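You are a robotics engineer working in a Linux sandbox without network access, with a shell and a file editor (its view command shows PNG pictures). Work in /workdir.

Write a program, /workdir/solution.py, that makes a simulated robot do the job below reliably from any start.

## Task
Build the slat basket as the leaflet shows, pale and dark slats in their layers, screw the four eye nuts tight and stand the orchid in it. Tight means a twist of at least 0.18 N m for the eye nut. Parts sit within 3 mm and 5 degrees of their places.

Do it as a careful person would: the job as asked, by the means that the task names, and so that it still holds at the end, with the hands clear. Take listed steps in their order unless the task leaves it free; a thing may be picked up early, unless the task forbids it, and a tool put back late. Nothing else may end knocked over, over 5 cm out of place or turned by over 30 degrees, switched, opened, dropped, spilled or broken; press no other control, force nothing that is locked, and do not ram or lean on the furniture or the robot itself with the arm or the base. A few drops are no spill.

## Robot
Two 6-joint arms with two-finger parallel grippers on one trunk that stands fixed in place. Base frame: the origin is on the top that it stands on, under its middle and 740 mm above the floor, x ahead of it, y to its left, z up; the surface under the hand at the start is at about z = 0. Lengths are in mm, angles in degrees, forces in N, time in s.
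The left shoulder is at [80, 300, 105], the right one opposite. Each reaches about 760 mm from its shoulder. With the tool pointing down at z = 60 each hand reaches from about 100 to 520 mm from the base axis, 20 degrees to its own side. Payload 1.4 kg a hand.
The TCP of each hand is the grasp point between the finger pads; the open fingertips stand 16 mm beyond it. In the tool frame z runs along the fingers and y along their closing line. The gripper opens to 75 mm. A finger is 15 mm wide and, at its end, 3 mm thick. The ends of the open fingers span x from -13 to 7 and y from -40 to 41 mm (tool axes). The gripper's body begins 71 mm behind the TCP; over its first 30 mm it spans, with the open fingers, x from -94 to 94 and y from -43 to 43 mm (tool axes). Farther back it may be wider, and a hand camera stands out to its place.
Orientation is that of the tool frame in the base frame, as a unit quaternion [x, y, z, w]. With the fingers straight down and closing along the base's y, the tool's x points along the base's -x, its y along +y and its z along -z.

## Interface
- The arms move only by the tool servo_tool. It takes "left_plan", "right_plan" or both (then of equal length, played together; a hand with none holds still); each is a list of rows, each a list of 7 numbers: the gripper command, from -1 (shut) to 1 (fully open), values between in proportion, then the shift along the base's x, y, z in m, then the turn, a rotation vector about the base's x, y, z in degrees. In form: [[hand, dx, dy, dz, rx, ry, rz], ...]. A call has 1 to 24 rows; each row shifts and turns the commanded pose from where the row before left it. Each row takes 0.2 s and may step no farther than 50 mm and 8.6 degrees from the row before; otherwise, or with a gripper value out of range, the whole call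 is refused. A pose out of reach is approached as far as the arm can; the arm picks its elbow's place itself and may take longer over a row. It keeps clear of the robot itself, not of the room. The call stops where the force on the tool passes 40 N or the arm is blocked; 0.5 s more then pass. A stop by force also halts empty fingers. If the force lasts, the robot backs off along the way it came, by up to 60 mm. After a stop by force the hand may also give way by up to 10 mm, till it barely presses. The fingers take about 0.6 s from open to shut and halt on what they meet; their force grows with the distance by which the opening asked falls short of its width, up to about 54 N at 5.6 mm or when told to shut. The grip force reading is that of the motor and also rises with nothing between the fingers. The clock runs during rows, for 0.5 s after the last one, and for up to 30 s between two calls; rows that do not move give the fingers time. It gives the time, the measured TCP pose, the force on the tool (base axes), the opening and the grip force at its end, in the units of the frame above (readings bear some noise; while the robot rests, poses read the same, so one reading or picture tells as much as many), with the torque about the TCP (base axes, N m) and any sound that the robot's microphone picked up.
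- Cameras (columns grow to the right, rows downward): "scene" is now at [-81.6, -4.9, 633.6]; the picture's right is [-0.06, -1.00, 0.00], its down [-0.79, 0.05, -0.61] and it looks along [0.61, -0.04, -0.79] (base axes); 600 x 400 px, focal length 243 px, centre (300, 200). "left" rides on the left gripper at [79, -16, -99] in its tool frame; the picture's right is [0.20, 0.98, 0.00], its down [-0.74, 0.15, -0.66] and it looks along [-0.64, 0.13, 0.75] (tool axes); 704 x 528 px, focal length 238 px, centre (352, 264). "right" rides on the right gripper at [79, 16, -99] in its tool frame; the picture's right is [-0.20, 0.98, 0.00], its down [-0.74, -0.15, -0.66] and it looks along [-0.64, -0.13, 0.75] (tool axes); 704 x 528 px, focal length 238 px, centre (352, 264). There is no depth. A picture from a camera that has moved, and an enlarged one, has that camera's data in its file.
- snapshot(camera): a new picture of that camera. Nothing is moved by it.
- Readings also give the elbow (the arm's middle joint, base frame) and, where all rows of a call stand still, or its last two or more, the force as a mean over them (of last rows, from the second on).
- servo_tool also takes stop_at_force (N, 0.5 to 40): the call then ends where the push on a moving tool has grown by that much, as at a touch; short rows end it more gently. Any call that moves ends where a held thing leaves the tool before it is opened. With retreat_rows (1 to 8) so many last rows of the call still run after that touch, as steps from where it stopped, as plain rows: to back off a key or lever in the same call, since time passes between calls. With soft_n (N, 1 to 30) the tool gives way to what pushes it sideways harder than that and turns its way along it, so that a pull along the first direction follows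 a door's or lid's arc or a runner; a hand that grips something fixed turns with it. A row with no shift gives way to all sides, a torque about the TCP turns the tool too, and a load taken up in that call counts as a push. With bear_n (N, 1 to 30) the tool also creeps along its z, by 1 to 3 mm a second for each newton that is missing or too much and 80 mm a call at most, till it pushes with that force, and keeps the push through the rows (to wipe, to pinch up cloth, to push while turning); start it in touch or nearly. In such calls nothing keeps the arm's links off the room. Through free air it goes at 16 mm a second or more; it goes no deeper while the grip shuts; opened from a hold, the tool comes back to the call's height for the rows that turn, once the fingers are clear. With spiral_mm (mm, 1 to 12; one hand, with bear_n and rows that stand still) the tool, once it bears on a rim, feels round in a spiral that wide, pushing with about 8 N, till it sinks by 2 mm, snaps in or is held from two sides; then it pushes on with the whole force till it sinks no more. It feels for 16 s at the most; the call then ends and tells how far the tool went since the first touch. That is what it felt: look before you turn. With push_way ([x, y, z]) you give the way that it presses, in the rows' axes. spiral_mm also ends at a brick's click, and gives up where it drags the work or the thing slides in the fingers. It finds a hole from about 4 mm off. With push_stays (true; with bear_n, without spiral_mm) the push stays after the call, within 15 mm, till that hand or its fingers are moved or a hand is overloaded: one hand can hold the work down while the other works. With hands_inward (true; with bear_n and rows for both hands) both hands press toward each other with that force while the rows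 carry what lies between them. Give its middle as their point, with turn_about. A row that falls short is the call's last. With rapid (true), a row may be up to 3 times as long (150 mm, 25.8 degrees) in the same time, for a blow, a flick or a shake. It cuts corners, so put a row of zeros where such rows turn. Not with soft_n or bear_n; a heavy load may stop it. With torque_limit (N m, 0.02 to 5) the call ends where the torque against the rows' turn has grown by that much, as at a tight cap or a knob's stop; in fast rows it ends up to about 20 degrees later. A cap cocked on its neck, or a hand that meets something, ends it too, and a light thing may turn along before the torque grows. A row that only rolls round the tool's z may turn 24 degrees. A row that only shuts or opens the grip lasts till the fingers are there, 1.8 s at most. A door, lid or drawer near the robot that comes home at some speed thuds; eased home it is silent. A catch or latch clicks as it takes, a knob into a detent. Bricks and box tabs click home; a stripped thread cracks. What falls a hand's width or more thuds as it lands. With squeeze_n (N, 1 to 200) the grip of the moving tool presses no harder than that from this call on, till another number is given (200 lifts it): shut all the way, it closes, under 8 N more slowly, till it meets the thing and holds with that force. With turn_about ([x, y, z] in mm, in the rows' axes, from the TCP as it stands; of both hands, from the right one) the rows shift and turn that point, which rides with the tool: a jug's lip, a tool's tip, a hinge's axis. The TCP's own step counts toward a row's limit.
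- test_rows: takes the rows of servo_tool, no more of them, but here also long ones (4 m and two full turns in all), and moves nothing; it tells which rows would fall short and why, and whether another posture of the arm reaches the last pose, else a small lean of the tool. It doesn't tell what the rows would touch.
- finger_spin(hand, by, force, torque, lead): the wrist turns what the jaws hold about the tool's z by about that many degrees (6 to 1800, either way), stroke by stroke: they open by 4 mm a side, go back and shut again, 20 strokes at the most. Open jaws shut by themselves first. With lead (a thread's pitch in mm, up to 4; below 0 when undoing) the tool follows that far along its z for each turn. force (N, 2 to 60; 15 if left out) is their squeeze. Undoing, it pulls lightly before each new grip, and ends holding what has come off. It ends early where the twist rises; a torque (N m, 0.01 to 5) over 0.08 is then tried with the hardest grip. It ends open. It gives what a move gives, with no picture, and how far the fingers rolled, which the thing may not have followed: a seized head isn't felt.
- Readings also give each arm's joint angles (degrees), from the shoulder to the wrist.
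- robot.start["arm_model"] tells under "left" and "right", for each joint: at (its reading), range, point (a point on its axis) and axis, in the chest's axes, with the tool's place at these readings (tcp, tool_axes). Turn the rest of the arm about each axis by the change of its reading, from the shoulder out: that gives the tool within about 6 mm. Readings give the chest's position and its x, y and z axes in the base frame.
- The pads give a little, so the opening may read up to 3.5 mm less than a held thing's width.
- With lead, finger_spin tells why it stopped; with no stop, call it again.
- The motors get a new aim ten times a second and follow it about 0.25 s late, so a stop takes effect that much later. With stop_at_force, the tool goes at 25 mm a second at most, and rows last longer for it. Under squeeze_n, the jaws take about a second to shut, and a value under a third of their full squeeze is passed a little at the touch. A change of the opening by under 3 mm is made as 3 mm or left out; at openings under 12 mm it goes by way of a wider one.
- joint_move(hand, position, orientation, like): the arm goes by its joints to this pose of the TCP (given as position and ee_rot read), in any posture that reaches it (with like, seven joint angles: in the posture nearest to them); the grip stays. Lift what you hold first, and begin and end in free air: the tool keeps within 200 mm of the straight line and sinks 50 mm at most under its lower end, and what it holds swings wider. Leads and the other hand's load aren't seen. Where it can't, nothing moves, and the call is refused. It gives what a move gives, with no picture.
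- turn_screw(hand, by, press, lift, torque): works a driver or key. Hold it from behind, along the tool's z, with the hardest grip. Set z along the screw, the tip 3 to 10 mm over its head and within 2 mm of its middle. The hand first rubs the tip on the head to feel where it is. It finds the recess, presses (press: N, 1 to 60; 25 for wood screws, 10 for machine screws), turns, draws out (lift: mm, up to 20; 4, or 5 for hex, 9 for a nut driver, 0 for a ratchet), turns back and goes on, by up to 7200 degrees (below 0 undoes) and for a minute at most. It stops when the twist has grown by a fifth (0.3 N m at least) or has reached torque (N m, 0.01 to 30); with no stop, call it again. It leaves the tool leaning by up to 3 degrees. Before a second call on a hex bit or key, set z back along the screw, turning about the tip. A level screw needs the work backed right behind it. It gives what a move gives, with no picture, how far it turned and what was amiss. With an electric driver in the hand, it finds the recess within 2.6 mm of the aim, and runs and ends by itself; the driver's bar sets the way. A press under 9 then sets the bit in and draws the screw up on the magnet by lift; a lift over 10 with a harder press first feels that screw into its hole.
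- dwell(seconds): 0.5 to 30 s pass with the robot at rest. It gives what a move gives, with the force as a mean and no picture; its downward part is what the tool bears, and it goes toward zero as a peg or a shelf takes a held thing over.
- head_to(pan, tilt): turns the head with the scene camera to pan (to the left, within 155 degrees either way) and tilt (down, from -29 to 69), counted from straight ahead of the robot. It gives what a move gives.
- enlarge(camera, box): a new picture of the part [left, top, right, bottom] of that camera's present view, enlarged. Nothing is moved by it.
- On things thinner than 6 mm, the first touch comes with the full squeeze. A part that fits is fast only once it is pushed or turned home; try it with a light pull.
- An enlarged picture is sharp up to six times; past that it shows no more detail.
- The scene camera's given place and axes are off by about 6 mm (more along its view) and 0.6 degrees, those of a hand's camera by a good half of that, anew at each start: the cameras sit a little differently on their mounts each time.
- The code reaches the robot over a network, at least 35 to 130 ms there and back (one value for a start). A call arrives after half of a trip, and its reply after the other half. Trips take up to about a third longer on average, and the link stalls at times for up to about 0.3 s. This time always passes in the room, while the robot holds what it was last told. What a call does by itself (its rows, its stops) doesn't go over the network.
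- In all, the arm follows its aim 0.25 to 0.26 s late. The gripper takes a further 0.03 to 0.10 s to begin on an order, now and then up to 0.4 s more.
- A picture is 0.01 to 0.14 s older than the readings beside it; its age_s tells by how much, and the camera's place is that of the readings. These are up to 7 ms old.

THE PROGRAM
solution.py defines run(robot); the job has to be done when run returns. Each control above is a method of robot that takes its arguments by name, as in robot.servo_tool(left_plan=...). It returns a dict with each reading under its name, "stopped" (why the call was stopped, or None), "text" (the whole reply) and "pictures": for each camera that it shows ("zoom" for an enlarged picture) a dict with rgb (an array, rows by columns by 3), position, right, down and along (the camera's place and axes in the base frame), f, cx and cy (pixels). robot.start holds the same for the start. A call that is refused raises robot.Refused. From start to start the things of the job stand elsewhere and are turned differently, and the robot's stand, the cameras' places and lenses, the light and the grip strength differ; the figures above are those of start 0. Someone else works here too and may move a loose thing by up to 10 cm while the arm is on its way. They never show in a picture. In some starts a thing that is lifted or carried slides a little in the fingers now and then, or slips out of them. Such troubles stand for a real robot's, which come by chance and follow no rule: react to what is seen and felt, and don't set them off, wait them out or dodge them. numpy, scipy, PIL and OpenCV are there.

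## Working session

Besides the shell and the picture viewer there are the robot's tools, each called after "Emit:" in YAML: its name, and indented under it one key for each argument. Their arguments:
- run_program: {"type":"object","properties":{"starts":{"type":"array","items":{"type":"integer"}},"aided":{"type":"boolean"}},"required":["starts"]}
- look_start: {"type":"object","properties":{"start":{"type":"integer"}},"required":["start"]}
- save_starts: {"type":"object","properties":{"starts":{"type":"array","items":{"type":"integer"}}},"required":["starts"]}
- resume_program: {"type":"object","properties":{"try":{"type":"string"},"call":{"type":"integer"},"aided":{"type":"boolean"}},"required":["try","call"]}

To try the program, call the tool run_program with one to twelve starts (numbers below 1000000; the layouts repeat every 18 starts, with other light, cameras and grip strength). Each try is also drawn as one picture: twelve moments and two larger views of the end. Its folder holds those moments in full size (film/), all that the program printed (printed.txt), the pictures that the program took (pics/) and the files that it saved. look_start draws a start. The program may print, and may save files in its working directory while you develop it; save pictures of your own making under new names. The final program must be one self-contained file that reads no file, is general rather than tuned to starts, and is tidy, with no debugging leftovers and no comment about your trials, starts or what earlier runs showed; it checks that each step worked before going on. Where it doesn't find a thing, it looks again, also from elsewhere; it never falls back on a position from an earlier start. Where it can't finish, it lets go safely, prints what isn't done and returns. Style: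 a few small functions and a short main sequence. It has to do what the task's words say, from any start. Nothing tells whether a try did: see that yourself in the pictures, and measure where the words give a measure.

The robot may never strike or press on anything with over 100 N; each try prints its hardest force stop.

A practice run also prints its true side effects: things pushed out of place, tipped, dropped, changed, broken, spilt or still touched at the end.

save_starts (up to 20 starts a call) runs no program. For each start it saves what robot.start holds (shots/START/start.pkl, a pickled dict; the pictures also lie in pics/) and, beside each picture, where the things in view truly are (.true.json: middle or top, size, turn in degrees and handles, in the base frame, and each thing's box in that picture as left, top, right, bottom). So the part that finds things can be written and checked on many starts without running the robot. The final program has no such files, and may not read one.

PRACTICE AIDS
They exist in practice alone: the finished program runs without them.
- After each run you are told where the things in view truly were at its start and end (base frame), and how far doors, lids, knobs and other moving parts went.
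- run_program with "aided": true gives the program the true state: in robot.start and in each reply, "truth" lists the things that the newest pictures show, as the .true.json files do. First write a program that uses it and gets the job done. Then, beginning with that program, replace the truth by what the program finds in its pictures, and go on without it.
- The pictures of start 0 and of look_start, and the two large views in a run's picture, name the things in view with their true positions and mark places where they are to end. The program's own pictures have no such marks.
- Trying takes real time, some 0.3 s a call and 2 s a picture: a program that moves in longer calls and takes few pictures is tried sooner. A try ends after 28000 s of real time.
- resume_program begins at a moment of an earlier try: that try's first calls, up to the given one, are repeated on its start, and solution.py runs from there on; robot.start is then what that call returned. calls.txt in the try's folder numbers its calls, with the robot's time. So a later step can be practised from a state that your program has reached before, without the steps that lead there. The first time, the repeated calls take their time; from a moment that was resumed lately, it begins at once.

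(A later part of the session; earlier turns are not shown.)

```bash
cd /workdir/dev; cat src/30_things.py
```

```text
# ---------------------------------------------------------------- the things of the job

SLAT, HOLE_RADIUS = np.array([0, 0, 0, 80.1, 8.85, 7.0]), 4.0
BOARD_TOP, ROD_PLACE, ROD_TOP, ROD_RADIUS, PITCH_OF_LAYERS = 7.8, 62.0, 128.8, 2.8, 14.0
FLOOR_TOP = BOARD_TOP + 2 * PITCH_OF_LAYERS
RODS = grid((-ROD_PLACE, ROD_PLACE), (-ROD_PLACE, ROD_PLACE), [ROD_TOP])
JIG_BOXES = np.array(
    [[0, 0, BOARD_TOP / 2, 108.1, 108.1, BOARD_TOP / 2, PALE]]
    + [[a * 79.7, b * 63.1, BOARD_TOP + 6, 7, 18.1, 6, PALE] for a in (-1, 1) for b in (-1, 1)]
    + [[a * 63.3, b * 88.2, BOARD_TOP + 6, 23.3, 7, 6, PALE] for a in (-1, 1) for b in (-1, 1)]
    + [[a * ROD_PLACE, 0, BOARD_TOP + 7, 8.8, 80.2, 7, DARK] for a in (-1, 1)]
    + [[0, b * 27, FLOOR_TOP - 7, 70.5, 6.6, 7, DARK] for b in (-1, 0, 1)])
BASE_BOXES_FROM = 9
HOLES = grid((-ROD_PLACE, ROD_PLACE), [0], [SLAT[5]])
THREADS = [(rod - [0, 0, 16], rod - [0, 0, 2], ROD_RADIUS) for rod in RODS]
RING, TUBE, COLLAR, COLLAR_TOP, NUT_FOOT = 11.0, 3.0, 9.0, -15.0, -25.0  # heights from the ring's middle
POT_FOOT, POT_WAIST, POT_HEIGHT, ORCHID_HEIGHT = 22.3, 23.5, 72.0, 146.0
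WELL_SEEN, POORLY_SEEN = 0.55, 0.3  # scores of sightings


def nut_distance(P):
    """How far points in an eye nut's frame lie outside of it."""
    x, y, z = np.moveaxis(P, -1, 0)
    ring = np.hypot(np.hypot(x, z) - RING, y) - TUBE
    side = np.hypot(x, y) - COLLAR + np.maximum(z - COLLAR_TOP, 0)
    return np.minimum(ring, np.maximum(side, np.maximum(NUT_FOOT - z, z - COLLAR_TOP - 3.5)))


def pot_edges(view, X):
    eye = inv(X)[:3, 3]
    return plain_outline(view, X, np.r_[cone_rims((0, 0, 2), (0, 0, 52), (POT_FOOT, POT_WAIST), eye, 16),
                                        end_rims(POT_FOOT, 0, -1, eye)], BLACK, LIGHT)


def leaf(rank, azimuth):
    """The outline of one of the orchid's leaves: ribbons that bend outward, the lowest the most, in a flat fan."""
    t = np.linspace(0, 1, 7)
    edge = np.c_[3 + (38 - 5.4 * rank) * t ** 1.6, 13.6 * np.sqrt(t - t * t), 69 + (43.6 + 5.7 * rank) * t ** 0.76]
    return np.r_[edge, edge[::-1] * [1, -1, 1]] @ rz(azimuth * DEG).T


LEAVES = np.array([leaf(*each) for each in enumerate((15, 185, -13, 159, -2, 184))])


def collar_edges(view, X):
    """The sides of a nut's collar, its bevelled foot, and its upper rim but for the part behind the ring."""
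    eye, out = inv(X)[:3, 3], circle(1, 0, 48)
    out = out[out[:, :2] @ unit(eye[:2]) > -0.3]
    return plain_outline(view, X, np.r_[cone_rims((0, 0, NUT_FOOT + 1), (0, 0, COLLAR_TOP - 1), (COLLAR, COLLAR), eye, 10),
                                        end_rims(COLLAR, NUT_FOOT + 0.6, -1, eye, 48),
                                        np.stack([COLLAR * out + [0, 0, COLLAR_TOP], np.cross(AXES[2], out), out], 1)], ANY)


class Kind:
    """A sort of loose thing in one pose of rest; inside are points on it at rest, outside points on the bench round it."""

    def __init__(self, name, tone, edges, box, rest, inside, outside):
        self.name, self.tone, self.edges, self.box, self.rest = name, tone, edges, np.array(box, float), rest
        self.inside, self.outside = inside, outside
        self.skin = self.box[:3] + grid(*(np.linspace(-half, half, 2 + int(half / 4)) for half in self.box[3:]))

    def likeness(self, view, P):
        uv = view.spots(P)
        return np.where(view.shows(uv), view.tone(self.tone, uv), 0.4).astype(np.float32)

    def closely(self, view, T):
        """The pose from a close view, in which even the bench's height may be found a little off."""
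        return T


class Outlined(Kind):
    """A kind that is found by its outline, after moves (along, across, yaw) have been tried from a likely spot."""

    slack = 4.0  # how far off the best of the moves may be

    def __init__(self, moves, *rest):
        super().__init__(*rest)
        self.moves = moves

    def find(self, view, spot):
        """The resting pose near this spot that agrees best with the picture, and how well."""
        along, across, yaw = self.moves.T[..., None]

        def likeness(P):
            flat = spot[0] + 1j * spot[1] + np.exp(1j * yaw) * (P[:, 0] + along + 1j * (P[:, 1] + across))
            return self.likeness(view, np.dstack([flat.real, flat.imag, np.broadcast_to(P[:, 2], flat.shape)])).mean(1)

        scores = likeness(self.inside) - likeness(self.outside)
        along, across, yaw = self.moves[scores.argmax()]
        guess = level(spot[0], spot[1], 0, yaw) @ shift(along, across) @ self.rest
        if scores.max() < 0.45:
            return guess, 0.0
        reach = np.clip(self.slack * view.f / apart(view.pose, guess), 3, 16)
        fit = Fit(view, guess, self.edges, resting(guess), (reach, reach, max(reach / 2, 2), 2))
        return fit.pose, scores.max() * fit.share * (fit.share > 0.5)


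class Orchids(Outlined):
    """The pot tells where an orchid stands, and the leaves how it is turned."""

    slack = 10.0

    def by_leaves(self, view, T):
        """The pose turned till the leaves and the green of the picture cover each other best, and how well they do."""
        box = view.spots(apply(T, corners(np.array([0, 0, 105, 48, 48, 45])))).clip(0, view.hidden.shape[::-1]).astype(int)
        window = tuple(slice(*span) for span in zip(box.min(0)[::-1], box.max(0)[::-1]))
        green, shown = view.like[window][..., LEAF], view.hidden[window] == 0

        def cover(X):
            drawn = np.zeros(np.add(shown.shape, 1), np.uint8)
            for spots in view.spots(apply(X, LEAVES)) - box.min(0):
                cv2.fillPoly(drawn, [np.int32(8 * spots.clip(-9999, 9999))], 1, shift=3)
            return (drawn[:-1, :-1] * green)[shown].sum() / (np.maximum(drawn[:-1, :-1], green)[shown].sum() + 50)

        return max(((X, cover(X)) for X in (T @ level(0, 0, 0, turn * DEG) for turn in range(0, 360, 2))), key=lambda x: x[1])

    def find(self, view, spot):
        T, score = super().find(view, spot)
        T, cover = self.by_leaves(view, T) if score else (T, 0.0)
        score += cover / 3
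        return T, score * (score > WELL_SEEN)

    def in_hand(self, view, T):
        return Fit(view, T, self.edges, spread([3, 3, 1.2], [2, 2, 1]), (16, 12, 8, 5, 3))


class FallenOrchids(Orchids):
    """Lying down, it is told by pot and leaves together, and how it has rolled does not matter."""

    def likeness(self, view, P):
        return np.minimum(super().likeness(view, P) + view.tone(LEAF, view.spots(P)), 1)

    def by_leaves(self, view, T):
        return T, super().by_leaves(view, T)[1]

    def find(self, view, spot):
        """A standing orchid can look like this too, so the sighting is made to count for less than one of that."""
        T, score = super().find(view, spot)
        return T, min(score, WELL_SEEN + score / 20)


class Slats(Outlined):
    """From near by, a slat's ends are often out of view, and its holes tell where it is along its length."""

    def close_edges(self, view, X):
        sides, out = box_rims(SLAT, inv(X)[:3, 3], 2.5, 2.0 / view.f), circle(1, 0, 28)
        holes = [np.stack([hole + HOLE_RADIUS * out, np.cross(AXES[2], out), -out], 1) for hole in HOLES]
        return plain_outline(view, X, np.concatenate([sides, *holes]), self.tone,
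                             np.repeat([ANY, SHADE], [len(sides), 2 * len(out)]))

    def onto_holes(self, view, T, reach=30):
        """The pose slid along the slat to where its holes fall best on dark spots in the wood."""
        slides = np.arange(-reach, reach + 0.1, 1.0)
        inner, outer = (view.spots(apply(T, slides[:, None, None, None] * AXES[0] + HOLES[:, None] + circle(r, 0, 10)))
                        for r in (HOLE_RADIUS - 1.5, HOLE_RADIUS + 1.8))
        darker = np.clip(view.tone(SHADE, inner) - view.tone(SHADE, outer), -0.3, 0.3) * view.tone(self.tone, outer)
        scores = (darker * view.shows(inner) * view.shows(outer)).mean(-1).sum(-1)
        return T @ shift(slides[scores.argmax()] * (scores.max() > 0.1))

    def closely(self, view, T):
        fit = Fit(view, self.onto_holes(view, T), self.close_edges, resting(T, height=3.0), (6, 4, 3, 2))
        return fit.pose if fit.share > 0.65 else T

    def in_hand(self, view, T):
        fits = [Fit(view, self.onto_holes(view, T @ pose(ry(pitch * DEG))), self.close_edges,
                    spread([4, 0.3, 2.5], [0.5, 3, 0.3]), (16, 12, 8, 5, 3)) for pitch in (0, -8, 8, -16, 16)]
        return max(fits, key=lambda fit: fit.count * (fit.share - 0.5))


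def nut_votes(T, eye, P):
    """For the rays through the points P: where a nut at T looks grey (+) and where what lies round it shows (-).

    What faces the bench mirrors it and tells nothing."""
    P = apply(inv(T), P)
    rays = unit(P - apply(inv(T), eye))
    along = (P[..., None, :] + np.arange(-21, 22, 1.4)[:, None] * rays[..., None, :]).astype(np.float32)
    gaps = nut_distance(along)
    hit = np.take_along_axis(along, (gaps < 0).argmax(-1)[..., None, None], -2)
    normal = unit(nut_distance(hit + 0.3 * AXES) - nut_distance(hit - 0.3 * AXES))
    upward = (rays - 2 * (rays * normal).sum(-1, keepdims=True) * normal) @ T[2, :3] > -0.2
    grey, around = (gaps.min(-1) < 0) & upward, (gaps.min(-1) > 0) & (gaps.min(-1) < 5)
    return (grey / max(grey.sum(), 1) - 1.5 * around / around.sum()).astype(np.float32)


class Nuts(Kind):
    def find(self, view, spot):
        """The resting pose near this spot that agrees best with the picture, and how well."""
        middle = apply(self.rest, self.box[:3])
        starts = [shift(*(view.ground(view.spots(spot), middle[2] + above) - middle)[:2]) @ self.rest for above in (0, 12)]
        T, score = max((self.match(view, T, 3.0, 8, range(0, 360, 30)) for T in starts), key=lambda found: found[1])
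        for least, cell, reach, turns in ((0.27, 2.5, 3, range(0, 360, 15)), (0.38, 1.0, 4, range(-12, 13, 4))):
            T, score = self.match(view, T, cell, reach, turns) if score > least else (T, 0.0)
        return T, score * (score > 0.44)

    def match(self, view, T, cell, reach, turns):
        """Try these turns about the vertical and shifts by up to reach cells across the line of sight."""
        eye, middle = view.pose[:3, 3], apply(T, self.box[:3])
        side = unit(np.cross(middle - eye, AXES[2]))
        ways, count = cell * np.array([side, unit(np.cross(middle - eye, side))]), int(24 / cell) + reach
        P = middle + np.dstack(np.mgrid[-count:count + 1, -count:count + 1]) @ ways
        poses = [level(*middle, turn * DEG) @ shift(*-middle) @ T for turn in turns]
        patch, window = self.likeness(view, P), P[reach:-reach, reach:-reach]
        scores = np.array([cv2.matchTemplate(patch, nut_votes(X, eye, window), cv2.TM_CCORR) for X in poses])
        weights = scores - scores.max() + 0.02
        near = np.argwhere(weights > 0)
        near = near[np.abs(near - np.unravel_index(scores.argmax(), scores.shape)).max(1) <= 2]
        k, *place = np.average(near, 0, weights[tuple(near.T)])
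        moved = view.ground(view.spots(middle + (np.array(place) - reach) @ ways), middle[2])
        return level(*moved, np.interp(k, range(len(turns)), turns) * DEG) @ shift(*-middle) @ T, scores.max()

    def in_hand(self, view, T):
        guesses = [T @ shift(z=-slid) for slid in range(0, 14, 2)]
        return best_fit(view, guesses, self.edges, spread([3, 0.5, 2.5], [1, 1.5, 1]), (12, 8, 5, 3, 2))


def slat_kind(name, tone):
    beside = np.r_[grid(range(-60, 61, 24), (-21, 21), [7]), grid((-96, -91, 91, 96), [0], [7])]
    return Slats(grid(range(-72, 73, 6), (-4, 0, 4), np.arange(0, 180, 3) * DEG),
                 name, tone, lambda view, X: outline(view, X, np.r_[SLAT, tone][None], step=2.5),
                 SLAT, shift(z=7), grid(np.linspace(-76, 76, 10), (-5, 5), [7]), beside)


def nut_kind(rest):
    body = apply(rest, np.r_[circle(RING, 0, 10)[:, [0, 2, 1]], circle(5, -20, 4)])
    return Nuts("eye nut", GREY, collar_edges, [0, 0, -5.5, 14, 9, 19.5], rest, body, circle(27, 0, 12) + body.mean(0) * [1, 1, 0])


SLATS = {PALE: slat_kind("pale slat", PALE), DARK: slat_kind("dark slat", DARK)}
NUT_PARTS = ([0, 0, 0, 14, 4.5, 14], [0, 0, -19, 9, 9, 6])
FLAT_NUT = nut_kind(pose(ry(-102 * DEG) @ rz(90 * DEG), (0, 0, 5.3)))
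EDGEWISE_NUT = nut_kind(pose(ry(-78 * DEG), (0, 0, RING + TUBE)))
UPRIGHT_NUT = nut_kind(shift(z=-NUT_FOOT))
ORCHID = Orchids(grid(range(-60, 61, 3), range(-60, 61, 3), [0]),
                 "orchid", BLACK, pot_edges, [0, 0, ORCHID_HEIGHT / 2, 42, 30, ORCHID_HEIGHT / 2], pose(),
                 np.concatenate([circle(17, z, 6) for z in (3, 15, 30, 45)]),
                 np.concatenate([circle(r, z, 12) for r, z in ((28, 0), (36, 0), (33, 30))]))
FALLEN_ORCHID = FallenOrchids(grid(range(-6, 79, 6), range(-36, 37, 6), np.arange(0, 360, 10) * DEG),
                              "orchid", BLACK, pot_edges, ORCHID.box, pose(ry(-87 * DEG), (0, 0, POT_FOOT)),
                              np.r_[grid(range(-65, 0, 12), (-15, 0, 15), [24]), grid(range(-120, -84, 5), [0], [27])],
                              np.r_[grid(range(-72, 1, 18), (-37, 37), [24]), grid((22, 30), (-15, 0, 15), [24])])

STOCK = {"pale slat": 8, "dark slat": 6, "eye nut": 4, "orchid": 1}
AS_SUPPLIED = (*SLATS.values(), FLAT_NUT, ORCHID)
AS_BUILT = (*SLATS.values(), UPRIGHT_NUT, ORCHID)
KINDS = (*AS_SUPPLIED, EDGEWISE_NUT, UPRIGHT_NUT, FALLEN_ORCHID)


class Thing:
    def __init__(self, kind, T, score=1.0):
        self.kind, self.pose, self.score = kind, T, score
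        self.failures, self.stays_free, self.on_its_side = 0, False, False

    def is_gone(self, view):
        """Whether a view shows the bare bench in its place."""
        uv = view.spots(apply(self.pose @ inv(self.kind.rest), self.kind.inside))
        return np.mean(view.shows(uv) * (view.tone(TABLE, uv) - view.tone(BLACK, uv) > 0.6)) > 0.6

    def covers(self, point, margin):
        return (np.abs(apply(inv(self.pose), point) - self.kind.box[:3]) < self.kind.box[3:] + margin).all()

    def clashes(self, other):
        middle, half = other.kind.box.reshape(2, 3)
        line = middle + np.linspace(-1, 1, 9)[:, None] * AXES[half.argmax()] * (half.max() - 10)
        return any(self.covers(point, 3) for point in apply(other.pose, line))


def merged(things):
    """The things without those that clash with one that was seen better."""
    kept = []
    for thing in sorted(things, key=lambda t: -t.score):
        if not any(other.clashes(thing) or thing.clashes(other) for other in kept):
            kept.append(thing)
    return kept


def likely_spots(view, tone, centre, radius, cell=3.0):
    """Places on the table where this tone stands out from its surroundings, the clearest first."""
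    steps = np.arange(-radius, radius + 1, cell)
    P = np.dstack([*np.meshgrid(centre[0] + steps, centre[1] + steps), np.full((len(steps),) * 2, 7.0)])
    uv = view.spots(P)
    shown = view.shows(uv) & (np.linalg.norm(P - view.pose[:3, 3], axis=-1) < 2.4 * view.pose[2, 3])
    like = np.where(shown, view.tone(tone, uv), 0).astype(np.float32)
    peak = cv2.GaussianBlur(like, (0, 0), 7 / cell) - cv2.GaussianBlur(like, (0, 0), 35 / cell)
    tops = (peak > 0.25) & (peak == cv2.dilate(peak, np.ones((11, 11))))
    return P[tops][np.argsort(-peak[tops])]


def resting(T, height=1.2):
    """The information, in a thing's own frame, that it rests on the table near the pose T."""
    axes = np.kron(np.eye(2), T[:3, :3])
    return axes.T @ spread([8, 8, height], [0.3, 0.3, 8]) @ axes


def on_the_bench(view, kind, T):
    """Whether the bench shows round a thing, as it does not round a drawing of it."""
    uv = view.spots(apply(T @ inv(kind.rest), kind.outside * [1.2, 1.2, 0]))
    return view.shows(uv) @ (view.tone(TABLE, uv) - 0.25) > 0


def sightings(view, kind, centre, radius):
    """The things of one kind that a view shows on the table round this centre."""
    found = []
    for spot in likely_spots(view, kind.tone, centre, radius)[:40]:
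        if any(thing.covers(spot, 12) for thing in found):
            continue
        T, score = kind.find(view, spot)
        if score > 0 and on_the_bench(view, kind, T):
            found.append(Thing(kind, T, score))
    return found
```

```bash
cd /workdir/dev; cat src/40_arm.py
```

```text
# ---------------------------------------------------------------- an arm

APEX = np.array([6.0, 1.5, TIP])  # the fingertip's corner that the hand's camera sees foremost
JOINTS, STAND, CAMERA = slice(0, 18), slice(18, 24), slice(24, 30)
USUAL_ERRORS = np.r_[np.zeros(6), 0, 0.08, 0.08, 0.55, 1.5, 0, 0, 0, 0, 0.15, 0, 0, np.zeros(12)]
ERROR_RANGES = np.r_[0.7, 1.2, 1.2, 4, 3, 4,  # the joints' offsets
                     0.01, 0.06, 0.1, 0.3, 0.6, 0.01,  # their sag for each N m
                     0.01, 0.1, 0.01, 0.2, 0.1, 0.05,  # their play toward the load
                     20, 6, 4, DEG, DEG, 1e-4,  # the foot's shift and lean
                     2.5, 2.5, 5, 0.35 * DEG, 0.35 * DEG, 0.35 * DEG]  # the camera's place on the hand
JOINT_PLAY = np.array([0.15, 0.06, 0.06, 0.08, 0.1, 0.1]) * DEG
RUN_UP = np.array([1.2, 0, 0, 0, 1.5, 1.5]) * DEG
BLOCKED = 8.0  # a greater lag than this is not friction's
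PARKED = np.array([0, -15, 94, 81, 90, 0]) * DEG


class Arm:
    """One arm. Its motors' readings are off by errors that are learnt from pictures.

    Methods take and give true poses. As the motors read poses, sent is their command, and aim is where
    it is expected to take them against friction."""

    def __init__(self, robot, hand):
        self.robot, self.hand, self.reply = robot, hand, robot.start
        self.picture = robot.start["pictures"][hand]
        self.tint, self.mount = table_hue(self.picture["rgb"]), inv(self.read()) @ given_pose(self.picture)
        self.expected, self.certainty = USUAL_ERRORS.copy(), np.diag(ERROR_RANGES ** -2.0)
        self.aim = self.sent = self.read()
        self.opening, self.mask_margin, self.parked = OPEN, 7.0, PARKED
        self.held, self.held_width = None, 0.0  # the kind of the thing in the hand with its pose there, and its width
        self.set_errors(USUAL_ERRORS)

    def set_errors(self, errors):
        self.errors, self.foot = errors, FOOT[self.hand] + errors[STAND][:3]
        self.stand = shift(*FOOT[self.hand]) @ nudge(errors[STAND]) @ shift(*-FOOT[self.hand])
        self.camera = self.mount @ nudge(errors[CAMERA])

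    def value(self, name):
        return np.array(self.reply[f"{self.hand}_{name}"], float)

    def read(self):
        return pose(Rot.from_quat(self.value("ee_rot")).as_matrix(), self.value("position"))

    def error_terms(self, q):
        load = weight_torques(self.hand, q + DEG * self.errors[:6])
        return DEG * np.c_[np.eye(6), np.diag(load), np.diag(np.tanh(load / 0.05))]

    def true_joints(self, q):
        return q + self.error_terms(q) @ self.errors[JOINTS]

    def motor_joints(self, true):
        q = true - DEG * self.errors[:6]
        for _ in range(2):
            q = q + true - self.true_joints(q)
        return q

    def chain(self, q):
        places, axes, T = chain(self.hand, q)
        return apply(self.stand, places), axes @ self.stand[:3, :3].T, self.stand @ T

    def fk(self, q):
        return self.stand @ fk(self.hand, q)

    def ik(self, T):
        return ik(self.hand, inv(self.stand) @ T)

    def joints(self):
        return self.true_joints(ik(self.hand, self.read()))

    def where(self):
        return self.fk(self.joints())

    def leeway(self, q):
        return min(leeway(q), leeway(q - DEG * self.errors[:6]))

    def camera_gap(self, q):
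        return camera_gap(self.hand, q - DEG * self.errors[:6]) if q[2] > 110 * DEG else np.inf

    def lens(self, T, opening):
        """What the hand's camera would see from this tool pose."""
        lens = Lens(self.picture, T @ self.camera)
        for hull in hand_hulls(opening):
            lens.hide(apply(T, hull))
        return lens

    def zoom_box(self, T, points, margin):
        """The part of the picture that holds these points, with a margin in pixels."""
        h, w = self.picture["rgb"].shape[:2]
        uv = Lens(self.picture, T @ self.camera).spots(points).clip(0, [w, h])
        low, high = uv.min(0) - margin, uv.max(0) + margin
        size = np.array([4, 3]) * int(np.clip(max((high - low) / [4, 3]), w / 24 + 1, w / 4))
        corner = np.clip((low + high - size) / 2, 0, [w, h] - size).astype(int)
        return [*corner.tolist(), *(corner + size).tolist()]

    def shoot(self, box=None):
        if box is None:
            return self.robot.snapshot(camera=self.hand)["pictures"][self.hand]
        return self.robot.enlarge(camera=self.hand, box=box)["pictures"]["zoom"]

    def look(self, points=None, margin=12):
        """A view from the hand's camera, enlarged to these points if any are given, with the hand left out."""
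        T = self.where()
        view = View(self.shoot(None if points is None else self.zoom_box(T, points, margin)),
                    T @ self.camera, self.tint)
        for hull in hand_hulls(self.value("width")):
            view.hide(apply(T, hull), self.mask_margin)
        DEV.view(self, view)  #DBG
        return view

    def rows_to(self, T):
        """The rows that take the aim to a pose, as few as may be."""
        start, grip = self.aim, float(np.clip(2 * self.opening / OPEN - 1, -1, 1))
        count = int(max(apart(start, T) / 48, turned(start, T) / (8.4 * DEG))) + 1
        for goal in (between(start, T, (k + 1) / count) for k in range(count)):
            step = np.round(goal[:3, 3] - self.aim[:3, 3], 1)
            turn = np.round(Rot.from_matrix(goal[:3, :3] @ self.aim[:3, :3].T).as_rotvec(degrees=True), 2)
            self.aim, self.sent = (pose(Rot.from_rotvec(turn * DEG).as_matrix() @ X[:3, :3], X[:3, 3] + step)
                                   for X in (self.aim, self.sent))
            yield [grip, *(step / 1000).tolist(), *turn.tolist()]

    def within_limits(self, q):
        """The aim for these motor angles, held back where its command would pass a joint's limit."""
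        ahead = ik(self.hand, self.sent) - ik(self.hand, self.aim)
        return fk(self.hand, np.clip(q + ahead, LOW + 0.7 * DEG, HIGH - 0.7 * DEG) - ahead)

    def play(self, joints, **options):
        """Send the motors through these joint angles, a row each. Gives the reason of a stop, if any."""
        rows = (row for q in joints for row in self.rows_to(self.within_limits(q)))
        while some := list(itertools.islice(rows, 24)):
            self.reply = self.robot.servo_tool(**{self.hand + "_plan": some}, **options)
            if self.reply["stopped"] or "out of reach" in self.reply["text"]:
                self.aim = self.sent = self.read()
                say("stop", self.hand, self.reply["stopped"] or [l for l in self.reply["text"].split("\n") if "out of reach" in l])  #DBG
                return self.reply["stopped"] or "its way is out of reach"
            if "leant" in self.reply["text"]: say("LEANT", [l for l in self.reply["text"].split("\n") if "leant" in l])  #DBG
        return None

    def make_up(self, share):
        """From now on send the motors farther by this share of what they lag behind."""
        if apart(self.sent, self.read()) > 16:
            raise Mishap(f"the {self.hand} arm is held up")
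        self.aim = between(self.aim, self.read(), share)

    def start_afresh(self):
        """In free air: stop making up for any lag, and notice where the robot has cut the command short."""
        if apart(self.sent, self.read()) > 10 or turned(self.sent, self.read()) > 3 * DEG:
            say("RESYNC", apart(self.sent, self.read()), turned(self.sent, self.read()) / DEG)  #DBG
            self.sent = self.read()
        self.aim = self.sent

    def paced(self, waypoints, steps):
        """Motor joint angles along true waypoints, the tool going so many mm a row (and turning to match)."""
        joints = np.array([ik(self.hand, self.aim)] + [self.motor_joints(q) for q in waypoints])
        poses = [fk(self.hand, q) for q in joints]
        rows = [max(apart(A, B), 300 * turned(A, B), 150 * np.abs(a - b).max()) / step + 1e-6
                for A, B, a, b, step in zip(poses, poses[1:], joints, joints[1:], np.resize(steps, len(waypoints)))]
        clock = np.r_[0, np.cumsum(rows)]
        ticks = np.linspace(0, clock[-1], int(clock[-1]) + 2)[1:]
        return list(np.array([np.interp(ticks, clock, column) for column in joints.T]).T)

    def follow(self, waypoints, steps, **options):
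        joints = self.paced(waypoints, steps)
        stop = self.play(joints + joints[-1:], **options)
        if stop:
            raise Mishap(f"the {self.hand} arm was stopped: {stop}")
        if self.has_lost_load():
            raise Mishap(f"the {self.held[0].name} slipped out of the hand")

    def has_lost_load(self):
        return self.held and self.value("width") < min(self.held_width - 3, 0.6 * self.held_width)

    def line_to(self, T):
        start = self.fk(self.true_joints(ik(self.hand, self.aim)))
        return [self.ik(between(start, T, share)) for share in np.linspace(0, 1, 9)[1:]]

    def straight(self, T, step=10.0, **options):
        self.follow(self.line_to(T), step, **options)

    def set_jaws(self, opening, rows=3):
        self.opening = opening
        self.play([ik(self.hand, self.aim)] * rows)
        return float(self.value("width"))

    def settle(self, T, step):
        """Go straight to T, and send the motors farther where friction leaves the tool behind. Gives the miss."""
        self.straight(T, step)
        for _ in range(2):
            say("  settle", self.where()[:3, 3] - T[:3, 3], self.value("contact_force"))  #DBG
            if 1.8 < apart(self.where(), T) < BLOCKED:
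                self.make_up(0.8)
                self.straight(T, 2.0)
        return self.where()[:3, 3] - T[:3, 3]

    def arrive(self, T, within, marks=((0, 0, 0),), tries=4):
        """Come down to T with each joint turning the same way every time, and make up for what friction holds back,
        till these points of the tool's frame stand over their places."""
        for _ in range(tries):
            self.follow([self.ik(shift(z=10) @ T) + RUN_UP, self.ik(shift(z=3) @ T), self.ik(T)], [8, 4, 2])
            off = np.linalg.norm((apply(self.where(), marks) - apply(T, marks)) * [1, 1, 0.35], axis=1).max()
            say("  arrive", off, (apply(self.where(), marks) - apply(T, marks)).ravel())  #DBG
            self.make_up(np.clip(off / 3, 0.4, 0.9))
            if off < within:
                break


# ---------------------------------------------------------------- calibration

def twists_of(places, axes, B):
    """The motions, in the frame B, of a unit turn about each of these axes, as columns."""
    places, axes = apply(inv(B), places), axes @ B[:3, :3]
    return np.c_[np.cross(places, axes), axes].T


def motions_of(T, B):
    """The motions, in the frame B, of unit shifts along and turns about the axes of T, as columns."""
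    turns = twists_of(np.tile(T[:3, 3], (3, 1)), T[:3, :3].T, B)
    return np.c_[np.r_[turns[3:], np.zeros((3, 3))], turns]


def pose_doubt(arm, q, B):
    """The covariance, in the frame B, that the joints' play gives to what the hand's camera sees."""
    J = twists_of(*arm.chain(q)[:2], B) * JOINT_PLAY
    return J @ J.T + np.linalg.inv(spread(0.25, 0.04))


class Calibration:
    """Finds the arms' errors and the jig's pose that agree best with all sightings of the jig."""

    def __init__(self, arms):
        self.arms, self.sights, self.jig = arms, [], None

    def add(self, arm, fit, rounds=2):
        if self.jig is None:
            self.jig = level(*fit.pose[:2, 3], 0, heading(fit.pose))
        doubt = np.linalg.inv(fit.gained + spread(30, 10)) + pose_doubt(arm, arm.joints(), fit.pose)
        self.sights.append((arm, ik(arm.hand, arm.read()), fit.seen, np.linalg.inv(doubt)))
        for _ in range(rounds):
            self.improve()

    def residual(self, arm, q, seen):
        """How far the jig should lie from where it was seen, and how that changes with the arm's errors."""
        places, axes, T = arm.chain(arm.true_joints(q))
        camera = T @ arm.camera
        J = np.c_[twists_of(places, axes, self.jig) @ arm.error_terms(q),
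                  motions_of(shift(*arm.foot), self.jig), motions_of(camera, self.jig)]
        return twist(inv(camera @ seen) @ self.jig), -J

    def improve(self):
        own = {arm: slice(3 + 30 * k, 33 + 30 * k) for k, arm in enumerate(self.arms)}
        H, g = 1e-9 * np.eye(63), np.zeros(63)
        for arm in self.arms:
            H[own[arm], own[arm]], g[own[arm]] = arm.certainty, arm.certainty @ (arm.expected - arm.errors)
        for arm, q, seen, weight in self.sights:
            J = np.c_[np.eye(6)[:, [0, 1, 5]], np.zeros((6, 60))]
            miss, J[:, own[arm]] = self.residual(arm, q, seen)
            weight = weight / np.sqrt(1 + miss @ weight @ miss / 30)
            H, g = H + J.T @ weight @ J, g - J.T @ weight @ miss
        step = np.linalg.solve(H, g)
        self.jig = self.jig @ level(step[0], step[1], 0, step[2])
        for arm in self.arms:
            arm.set_errors(arm.errors + step[own[arm]])


def fingertips(arm):
    return np.concatenate(both_fingers(APEX[None], arm.value("width")))


def apex_pixel(bright, expected, way):
    """The foremost point of the dark finger that points this way near the expected pixel."""
    uv = np.dstack(np.meshgrid(np.arange(bright.shape[1]), np.arange(bright.shape[0])))
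    near, ahead = np.linalg.norm(uv - expected, axis=-1) < 0.13 * bright.shape[1], (uv - expected) @ way
    finger, behind = np.percentile(bright[near & (ahead < 0)], 4), np.median(bright[near])
    _, labels, stats, _ = cv2.connectedComponentsWithStats((near & (bright < 0.6 * finger + 0.4 * behind)).astype(np.uint8))
    dark = labels == 1 + stats[1:, cv2.CC_STAT_AREA].argmax()
    tip = uv[dark & (ahead > ahead[dark].max() - 2.5)].mean(0)
    return tip + way * (ahead[dark].max() - (tip - expected) @ way + 0.5)


def learn_fingertips(arm, pictures):
    """Correct the camera's place on the hand by the fingertips, the one thing that is dark in all these pictures."""
    bright = cv2.GaussianBlur(np.sort([p["rgb"].max(-1) for p in pictures], axis=0)[-2].astype(np.float32), (0, 0), 1)
    tips = fingertips(arm)

    def spots(error, points=tips):
        return Lens(pictures[0], arm.mount @ nudge(error)).spots(points)

    error = arm.errors[CAMERA]
    ways = unit(spots(error) - spots(error, tips * [0, 1.1, 0]))
    found = np.array([apex_pixel(bright, spot, way) for spot, way in zip(spots(error), ways)])
    DEV.tips(arm, bright, found)  #DBG
    J = np.array([(spots(error + 1e-4 * e) - spots(error)).ravel() / 1e-4 for e in np.eye(6)]).T
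    miss, noise = (found - spots(error)).ravel() + J @ error, 0.6 * pictures[0]["f"] / 800
    weight = np.linalg.inv(noise ** 2 * np.eye(4) + 0.3 ** 2 * J[:, :3] @ J[:, :3].T)
    certainty = arm.certainty[CAMERA, CAMERA] + J.T @ weight @ J
    estimate = np.linalg.solve(certainty, J.T @ weight @ miss)
    if (miss - J @ estimate) @ weight @ miss < 40:
        arm.expected[CAMERA], arm.certainty[CAMERA, CAMERA], arm.mask_margin = estimate, certainty, 1.5
    say("tips", arm.hand, error[:3], estimate[:3], (miss - J @ estimate) @ weight @ miss)  #DBG
```

```bash
cd /workdir/dev; cat src/50_site.py src/60_survey.py
```

```text
# ---------------------------------------------------------------- the bench and what is on it

CELL, MAP_CORNER, MAP_SIZE = 4.0, np.array([-160.0, -1000.0]), (270, 500)
MAP = np.dstack([*np.meshgrid(*(c + CELL * np.arange(n) for c, n in zip(MAP_CORNER, MAP_SIZE)), indexing="ij"),
                 np.zeros(MAP_SIZE)])
WALL_WAYS = circle(1, 0, 120)[np.r_[-37:-22, -7:8], :2]  # the walls stand behind the bench and to its right
LEAFLET_LEAN, GUARD = 0.4, 35.0  # the robot keeps its arms this much farther apart than they are wide
TRUNK = [(shift(z=30), np.array([0, 0, 30.0]), 55.0), (pose(ry(-13.8 * DEG), (-65, 0, 335)), np.array([0, 0, 273.0]), 55.0)]


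def solid(T, box, radius=0.0):
    """An obstacle: a box in the frame T, with its corners rounded."""
    return T @ shift(*box[:3]), np.maximum(np.array(box[3:6]) - radius, 0), radius


def distances(solids, spheres):
    """The distance from each of the solids to the nearest of these balls."""
    frames, halves, radii = (np.array(column) for column in zip(*solids))
    out = np.abs((spheres[:, :3] - frames[:, None, :3, 3]) @ frames[:, :3, :3]) - halves[:, None]
    return (np.linalg.norm(np.maximum(out, 0), axis=-1) + np.minimum(out.max(-1), 0) - spheres[:, 3]).min(1) - radii


def large_parts(mask, least, width):
    """The mask without what is narrower than so many cells, and without its parts under this area (mm^2)."""
    disc = cv2.getStructuringElement(cv2.MORPH_ELLIPSE, (width, width))
    _, labels, stats, _ = cv2.connectedComponentsWithStats(cv2.morphologyEx(mask.astype(np.uint8), cv2.MORPH_OPEN, disc))
    return (labels > 0) & (stats[labels, cv2.CC_STAT_AREA] * CELL ** 2 > least)


def signed_distance(mask):
    outside, inside = (cv2.distanceTransform(m.astype(np.uint8), cv2.DIST_L2, 5) for m in (~mask, mask))
    return CELL * (np.minimum(outside, 250) - inside - 0.5)


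class Site:
    """The arms, the jig with what is built in it, the loose things and the fixed obstacles."""

    def __init__(self, robot):
        self.robot, self.arms = robot, [Arm(robot, hand) for hand in SIDE]
        self.calibration = Calibration(self.arms)
        self.things, self.built, self.move = [], [], None
        self.shunned = []  # the arms and postures with which the present step has gone wrong
        self.seen, self.bare = np.zeros((2, *MAP_SIZE))
        self.bench, self.room = np.zeros(MAP_SIZE, bool), np.full((2, *MAP_SIZE), 999.0, np.float32)
        self.feet = np.any([(np.abs(MAP - foot)[..., :2] < [85, 130]).all(-1) for foot in FOOT.values()], 0)
        self.walls = np.full(len(WALL_WAYS), 9999.0)
        self.dice = np.random.default_rng(0)

    @property
    def jig(self):
        return self.calibration.jig

    @property
    def builder(self):
        """The arm that is nearer to the jig."""
        return min(self.arms, key=lambda arm: np.linalg.norm(arm.foot - self.jig[:3, 3]))

    def other(self, arm):
        return self.arms[arm is self.arms[0]]

    def shun(self, arm, *ways):
        self.shunned += [(arm, arm.ik(way.end)) for way in ways]

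    def unused(self, name):
        return STOCK[name] - sum(kind.name == name for kind, _ in self.built)

    def is_sought(self, kind):
        stands = any(thing.kind is ORCHID and thing.score >= WELL_SEEN for thing in self.things)
        return self.unused(kind.name) and not (kind is FALLEN_ORCHID and stands)

    def sightings(self, view, kinds, centre, radius):
        """The loose things in a view. The jig's wood is hidden only after the nuts, which show well against it."""
        found = []
        for metal, solids in ((True, self.jig_metal()), (False, self.jig_solids())):
            for T, half, rounding in solids:
                view.hide(apply(T, corners(np.r_[0, 0, 0, half + rounding])), 2)
            for kind in kinds:
                if (kind.tone == GREY) == metal and self.is_sought(kind):
                    found += sightings(view, kind, centre, radius)
        return [thing for thing in found if np.abs(inv(self.jig) @ thing.pose)[:2, 3].max() > JIG_BOXES[0, 3] - 5]

    def list_things(self, found):
        """Keep of each sort as many as there should be, the best seen."""
        found = merged([t for t in found if (self.walls - WALL_WAYS @ t.pose[:2, 3]).min() > 0])
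        self.things = [t for name in STOCK for t in [t for t in found if t.kind.name == name][:self.unused(name)]]

    def jig_boxes(self):
        """The jig, the basket's base and the slats laid so far, in the jig's frame."""
        laid = [np.r_[T[:3, 3], np.abs(T[:3, :3]) @ SLAT[3:], kind.tone] for kind, T in self.built if kind.tone in SLATS]
        return np.vstack([JIG_BOXES, *laid])

    def jig_edges(self, view, X):
        return outline(view, X, self.jig_boxes(), THREADS)

    def basket_edges(self, view, X):
        return outline(view, X, self.jig_boxes(), THREADS, first=BASE_BOXES_FROM)

    def jig_metal(self):
        rods = [solid(self.jig, [x, y, z / 2, 3, 3, z / 2], 3) for x, y, z in RODS]
        return rods + [solid(self.jig @ T, box, 3) for kind, T in self.built if kind is UPRIGHT_NUT for box in NUT_PARTS]

    def jig_solids(self):
        orchid = [solid(self.jig @ T, kind.box) for kind, T in self.built if kind is ORCHID]
        return [solid(self.jig, box) for box in self.jig_boxes()] + self.jig_metal() + orchid

    def arm_balls(self, arm, q=None):
        places, _, T = arm.chain(arm.joints() if q is None else q)
        hand = balls(apply(T, [[-35, 0, -90], [-20, 0, -25], [60, 0, -100], [-44, 0, -150]]), 68)
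        return np.r_[link_balls(places), hand, balls([arm.foot - [0, 0, 55]], 75)]

    def obstacles(self, arm, but=None, parked=False):
        """All that an arm has to keep clear of, with the other arm as it stands or as it will be parked."""
        other, out = self.other(arm), [*TRUNK, solid(shift(*arm.foot), [-20, 0, -95, 0, 0, 0], 55)]
        out += [(shift(*b[:3]), np.zeros(3), b[3] + GUARD) for b in self.arm_balls(other, other.parked if parked else None)]
        out += [solid(t.pose, t.kind.box, 30 * (t.kind.name == ORCHID.name)) for t in self.things if t is not but]
        return out + (self.jig_solids() if self.jig is not None else [])

    def on_bench(self, P):
        return pixels(np.uint8(self.bench), (P[:, :2] - MAP_CORNER)[None, :, ::-1] / CELL).all()

    def room_at(self, P):
        """The distance from points to the walls, to the leaflet, which leans back, and to plants, which spread upward."""
        leaflet, plants = (pixels(room, (P[:, :2] - P[:, 2:] * [lean, 0] - MAP_CORNER)[None, :, ::-1] / CELL)[0]
                           for room, lean in zip(self.room, (LEAFLET_LEAN, 0)))
        leaves = np.interp(P[:, 2], (70, 200, 330, 430), (0, 100, 100, 0))
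        return np.min([(self.walls - P[:, :2] @ WALL_WAYS.T).min(1), leaflet, plants - leaves], 0)

    def gaps(self, arm, q, opening, solids, load=None):
        """How far the arm at these joint angles, with a load (kind, pose in hand), is from the room, itself and each solid."""
        places, _, T = arm.chain(q)
        hand, links = hand_balls(arm.hand, opening), link_balls(places)[3:]
        own = np.r_[np.c_[apply(T, hand[:, :3]), hand[:, 3]], links]
        over_table = 3 + 4 * (own[:, 2] - own[:, 3]).min()
        if load:
            own = np.r_[own, balls(apply(T @ load[1], load[0].skin), 0)]
        middle, to_solids = apply(T, [-20, 0, -50]), distances(solids, links)
        near = [k for k, s in enumerate(solids) if np.linalg.norm(s[0][:3, 3] - middle) < 190 + np.linalg.norm(s[1]) + s[2]]
        if near:
            to_solids[near] = distances([solids[k] for k in near], own)
        return np.r_[over_table, (self.room_at(own[:, :3]) - own[:, 3]).min(), arm.camera_gap(q), to_solids]

    def clearance(self, arm, q, opening, solids):
        return self.gaps(arm, q, opening, solids).min()

    def hide_robot(self, view, arm):
        for ball in self.arm_balls(self.other(arm)):
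            if apply(inv(view.pose), ball[:3])[2] > 70:
                view.hide(corners(np.r_[ball[:3], np.full(3, 0.8 * ball[3])]))
        for each in self.arms:
            view.hide(corners(np.r_[each.foot[:2], 0, 55, 118, 4]))

    def chart(self, lens, bare):
        """Note where a picture shows the bench bare, and with that how far off the walls are at the least."""
        uv = lens.spots(MAP)
        shown = lens.shows(uv) & (np.linalg.norm(MAP - lens.pose[:3, 3], axis=-1) < 2.8 * lens.pose[2, 3])
        self.seen += shown
        self.bare += shown & (pixels(bare, uv) > 0)
        self.bench = large_parts(self.bare > 0.3 * self.seen, 9000, 5)
        self.walls = (MAP[self.bench | self.feet][:, :2] @ WALL_WAYS.T).max(0)

    def chart_tall_things(self):
        """What hides the bench from nearly all sides is tall, and the largest such thing is the leaflet."""
        hull = cv2.convexHull(np.argwhere(self.bench)[:, ::-1].astype(np.int32))
        self.bench = (cv2.fillConvexPoly(np.zeros(MAP_SIZE, np.uint8), hull, 1) > 0) & ~self.feet
        tall = large_parts(self.bench & (MAP[..., 0] > 150) & (self.bare < 0.3 * self.seen), 900, 7)
        leaflet = large_parts(tall, 30000, 1)
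        self.room = np.array([signed_distance(leaflet), signed_distance(tall & ~leaflet)])


# ---------------------------------------------------------------- getting about

def posture(arm, azimuth, lift, tilt):
    """Joint angles that hold the hand as high as it goes with this lean of the upper arm and tilt of the tool."""
    return DEG * np.array([-SIDE[arm.hand] * azimuth, lift, 99 - tilt - lift, 81, 90, 0])


def azimuth_of(arm, point):
    return np.arctan2(*(point - arm.foot)[1::-1]) / DEG


def check_route(site, arm, stations, solids, ends):
    """Close waypoints along the stations and their clearances, or None where the way gets too tight."""
    legs = [np.linspace(a, b, int(np.abs((b - a) * [450, 450, 450, 280, 220, 130]).max() / 14) + 2)[1:]
            for a, b in zip(stations, stations[1:])]
    waypoints = np.concatenate(legs)
    least = np.zeros(len(waypoints))
    for k in site.dice.permutation(len(waypoints)):
        gaps, T = site.gaps(arm, waypoints[k], arm.value("width"), solids, arm.held), arm.fk(waypoints[k])
        needed = np.min([granted - 1.5 + 0.12 * apart(T, end) for granted, end in ends], 0)
        if (gaps < np.minimum(needed, 22)).any():
            return None
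        least[k] = gaps.min()
    return waypoints, least


def detours(site, arm, start, goal):
    """Lists of stations from start to goal, roughly the shortest first."""
    def raised(q, share, tilt=22):
        return q + share * np.r_[0, (posture(arm, 0, -10, tilt) - q)[1:4], 0, 0]

    yield [start, goal]
    for a, b in sorted(grid(*2 * [(0, 0.15, 0.3, 0.6, 1)]).tolist(), key=sum)[1:]:
        yield [start, raised(start, a), raised(goal, b), goal]
    for tilt in np.linspace(22, 50, 150):
        a, b = (raised(q, site.dice.uniform(0, 0.4)) + site.dice.normal(0, 7 * DEG, 6) for q in (start, goal))
        if min(arm.leeway(a), arm.leeway(b)) > 1:
            yield [start, a, raised(a, 0.8, tilt), raised(b, 0.8, tilt), b, goal]


def travel(site, arm, goal):
    """Take the arm to these joint angles, clear of everything and the slower the nearer things are.

    Near the way's ends it may be as close to things as it is there."""
    arm.start_afresh()
    start, solids, ends = arm.joints(), site.obstacles(arm), []
    for q in (start, goal):
        gaps = site.gaps(arm, q, arm.value("width"), solids, arm.held)
        ends.append((np.minimum(gaps, max(gaps.min(), 5)), arm.fk(q)))
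    for stations in detours(site, arm, start, goal):
        route = check_route(site, arm, stations, solids, ends)
        if route:
            gaps = np.pad(route[1], 3, "edge")
            return arm.follow(route[0], np.clip([0.6 * gaps[k:k + 7].min() for k in range(len(route[0]))], 6, 36))
    raise Mishap(f"no clear way was found for the {arm.hand} arm")


def park(site, arm):
    if np.abs(arm.joints() - arm.parked).max() > 4 * DEG:
        travel(site, arm, arm.parked)


def choose_parking(site, arm):
    """Park the arm as far outward as there is room."""
    for azimuth in range(10, 51, 10):
        q = np.r_[-azimuth * DEG, PARKED[1:]]
        if site.clearance(arm, q, OPEN, TRUNK) < 40:
            break
        arm.parked = q


# ---------------------------------------------------------------- looking round

JIG_HULL = np.r_[corners(JIG_BOXES[0]), RODS]


def raise_hands(site):
    """Leave the start pose upward and back, before anything is known of the bench."""
    for arm in site.arms:
        azimuth = azimuth_of(arm, arm.chain(arm.joints())[0][4])
        arm.straight(shift(z=20) @ arm.where())
        for goal in (posture(arm, azimuth, 10, 22), posture(arm, azimuth, -15, 20), PARKED):
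            arm.follow(np.linspace(arm.joints(), goal, 8)[1:], 25)


def board_guesses(view):
    """Poses of the jig from the large wooden patches of a view, allowing for a camera that is some degrees off."""
    uv = view.spots(MAP)
    shown = view.shows(uv) & (np.linalg.norm(MAP - view.pose[:3, 3], axis=-1) < 2.8 * view.pose[2, 3])
    wood = cv2.blur((shown * (view.tone(PALE, uv) + view.tone(DARK, uv))).astype(np.float32), (5, 5)) > 0.6
    patches = cv2.morphologyEx(wood.astype(np.uint8), cv2.MORPH_OPEN, cv2.getStructuringElement(cv2.MORPH_ELLIPSE, (19, 19)))
    for contour in cv2.findContours(patches, cv2.RETR_EXTERNAL, cv2.CHAIN_APPROX_SIMPLE)[0]:
        middle, size, angle = cv2.minAreaRect(MAP[contour[:, 0, 1], contour[:, 0, 0], :2].astype(np.float32))
        if 140 < min(size) and max(size) < 360:
            for quarter, turn, far in grid((0, 90), (-6, 0, 6), (0.9, 1, 1.1)):
                X = inv(view.pose) @ level(*middle, 0, ((angle + quarter + 90) % 180 - 90 + turn) * DEG)
                yield view.pose @ pose(X[:3, :3], far * X[:3, 3])


def find_jig(site, arm):
    """Look round till the jig shows, and take the arm's first bearing from it."""
    for azimuth, lift, tilt in ((25, -5, 22), (50, 5, 26), (5, -5, 22), (35, 12, 32), (65, 5, 26), (25, -15, 14)):
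        travel(site, arm, posture(arm, -SIDE[arm.hand] * azimuth, lift, tilt))
        view = arm.look()
        site.hide_robot(view, arm)
        guesses = [slide(view, guess, site.jig_edges, 14) for guess in board_guesses(view)]
        if not guesses:
            continue
        fit = best_fit(view, guesses, site.jig_edges, spread(20, 6), (8, 8, 5, 4, 2))
        say("find_jig", arm.hand, azimuth, fit.share, fit.count, fit.pose[:3, 3])  #DBG
        if fit.share > 0.5:
            if site.jig is not None and np.cos(heading(fit.pose) - heading(site.jig)) < 0:
                fit.pose = fit.pose @ level(0, 0, 0, np.pi)
            view = arm.look(apply(fit.pose, JIG_HULL))
            fit = Fit(view, fit.pose, site.jig_edges, spread(10, 4), (6, 4, 3, 2))
            if fit.share > 0.55:
                return site.calibration.add(arm, fit, rounds=5)
    raise Mishap(f"the {arm.hand} hand's camera did not find the jig")


def calibration_postures(site, arm, count):
    """Postures that differ widely, stay near the shoulder and well above the bench, and show the jig."""
    solids, options = site.obstacles(arm), []
    marks = apply(site.jig, grid(*2 * [(-100, -50, 0, 50, 100)], [10]))
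    for _ in range(1500):
        swing, r, z, yaw, tilt, lean = site.dice.uniform([-8, 200, 190, -80, 5, -25], [75, 370, 300, 80, 45, 25])
        T = level(*arm.foot[:2], 0, -SIDE[arm.hand] * swing * DEG) @ pose(pointing(yaw, tilt, lean), (r, 0, z))
        q = arm.ik(T)
        if len(options) < 90 and arm.leeway(q) > 3 and q[1] > -18 * DEG:
            lens = arm.lens(T, OPEN)
            if lens.shows(lens.spots(marks), 25).mean() > 0.7 and site.clearance(arm, q, OPEN, solids) > 45:
                options.append(q)
    chosen = [arm.joints()]
    for _ in range(count if options else 0):
        chosen.append(max(options, key=lambda q: min(np.linalg.norm((q - c) * [2.5, 2, 2, 2, 1.5, 1]) for c in chosen)))
    return chosen[1:]


def calibrate(site, arm):
    """Learn the arm's errors from views of the jig, and its camera's place from the fingertips."""
    box, tip_pictures, good = arm.zoom_box(pose(), fingertips(arm), 36), [], 0
    for q in calibration_postures(site, arm, 11):
        travel(site, arm, q)
        tip_pictures.append(arm.shoot(box))
        view = arm.look(apply(site.jig, JIG_HULL), 35 if good < 5 else 12)
        guess = slide(view, site.jig, site.jig_edges, 40 if good < 5 else 16)
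        fit = Fit(view, guess, site.jig_edges, spread(10, 4), (12, 10, 8, 5, 3, 2))
        say("  cal", arm.hand, round(fit.share, 2), fit.count, twist(inv(site.jig) @ fit.pose) / [1, 1, 1, DEG, DEG, DEG])  #DBG
        if fit.share > 0.55:
            site.calibration.add(arm, fit, rounds=3)
            good += 1
    if good < 4:
        raise Mishap(f"the {arm.hand} hand's camera saw too little of the jig")
    learn_fingertips(arm, tip_pictures)
    for _ in range(3):
        site.calibration.improve()


def sweep(site, arm, stagger):
    """Views of the bench from near and from high postures, swinging only as far as it is known to be clear."""
    h, w = arm.picture["rgb"].shape[:2]
    far_part = np.array([[0.24 * w, 0.06 * h], [0.76 * w, 0.58 * h]])
    outward = SIDE[arm.hand] * np.array([0, 25, 50, 75, 100, -25, -50, -72]) + stagger
    park(site, site.other(arm))
    for k, azimuth in enumerate(outward):
        for lift, tilt, part in ((-15, 13, None), (8, 30, far_part))[k % 2 * (k < 5):]:
            q = posture(arm, azimuth, lift, tilt)
            if k == 0 or site.clearance(arm, q, OPEN, site.obstacles(arm)) > 20:
                travel(site, arm, q)
                view = arm.look(None if part is None else arm.lens(arm.where(), OPEN).ground(part, 0), 0)
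                site.hide_robot(view, arm)
                yield view


def take_stock(site, views):
    """List the loose things that these views show, and chart the bench."""
    found, charts, kinds = [], [], KINDS if site.things else AS_SUPPLIED
    for view in views:
        found += site.sightings(view, kinds, view.pose[:2, 3], 700)
        site.things = [thing for thing in site.things if not thing.is_gone(view)]
        charts.append((view.lens(), np.uint8(cv2.blur(view.like[..., TABLE], (4, 4)) > 0.8)))
        site.chart(*charts[-1])
        DEV.keep("survey", [view])  #DBG
    site.list_things(found + site.things)
    site.seen[:] = site.bare[:] = 0
    for lens, bare in charts:
        for thing in site.things:
            lens.hide(apply(thing.pose, corners(thing.kind.box)), 8)
        site.chart(lens, bare)
    site.chart_tall_things()


def survey(site, stagger=0):
    """Look over the whole bench with both hands."""
    take_stock(site, (view for arm in site.arms for view in sweep(site, arm, stagger)))
    for arm in site.arms:
        choose_parking(site, arm)
```

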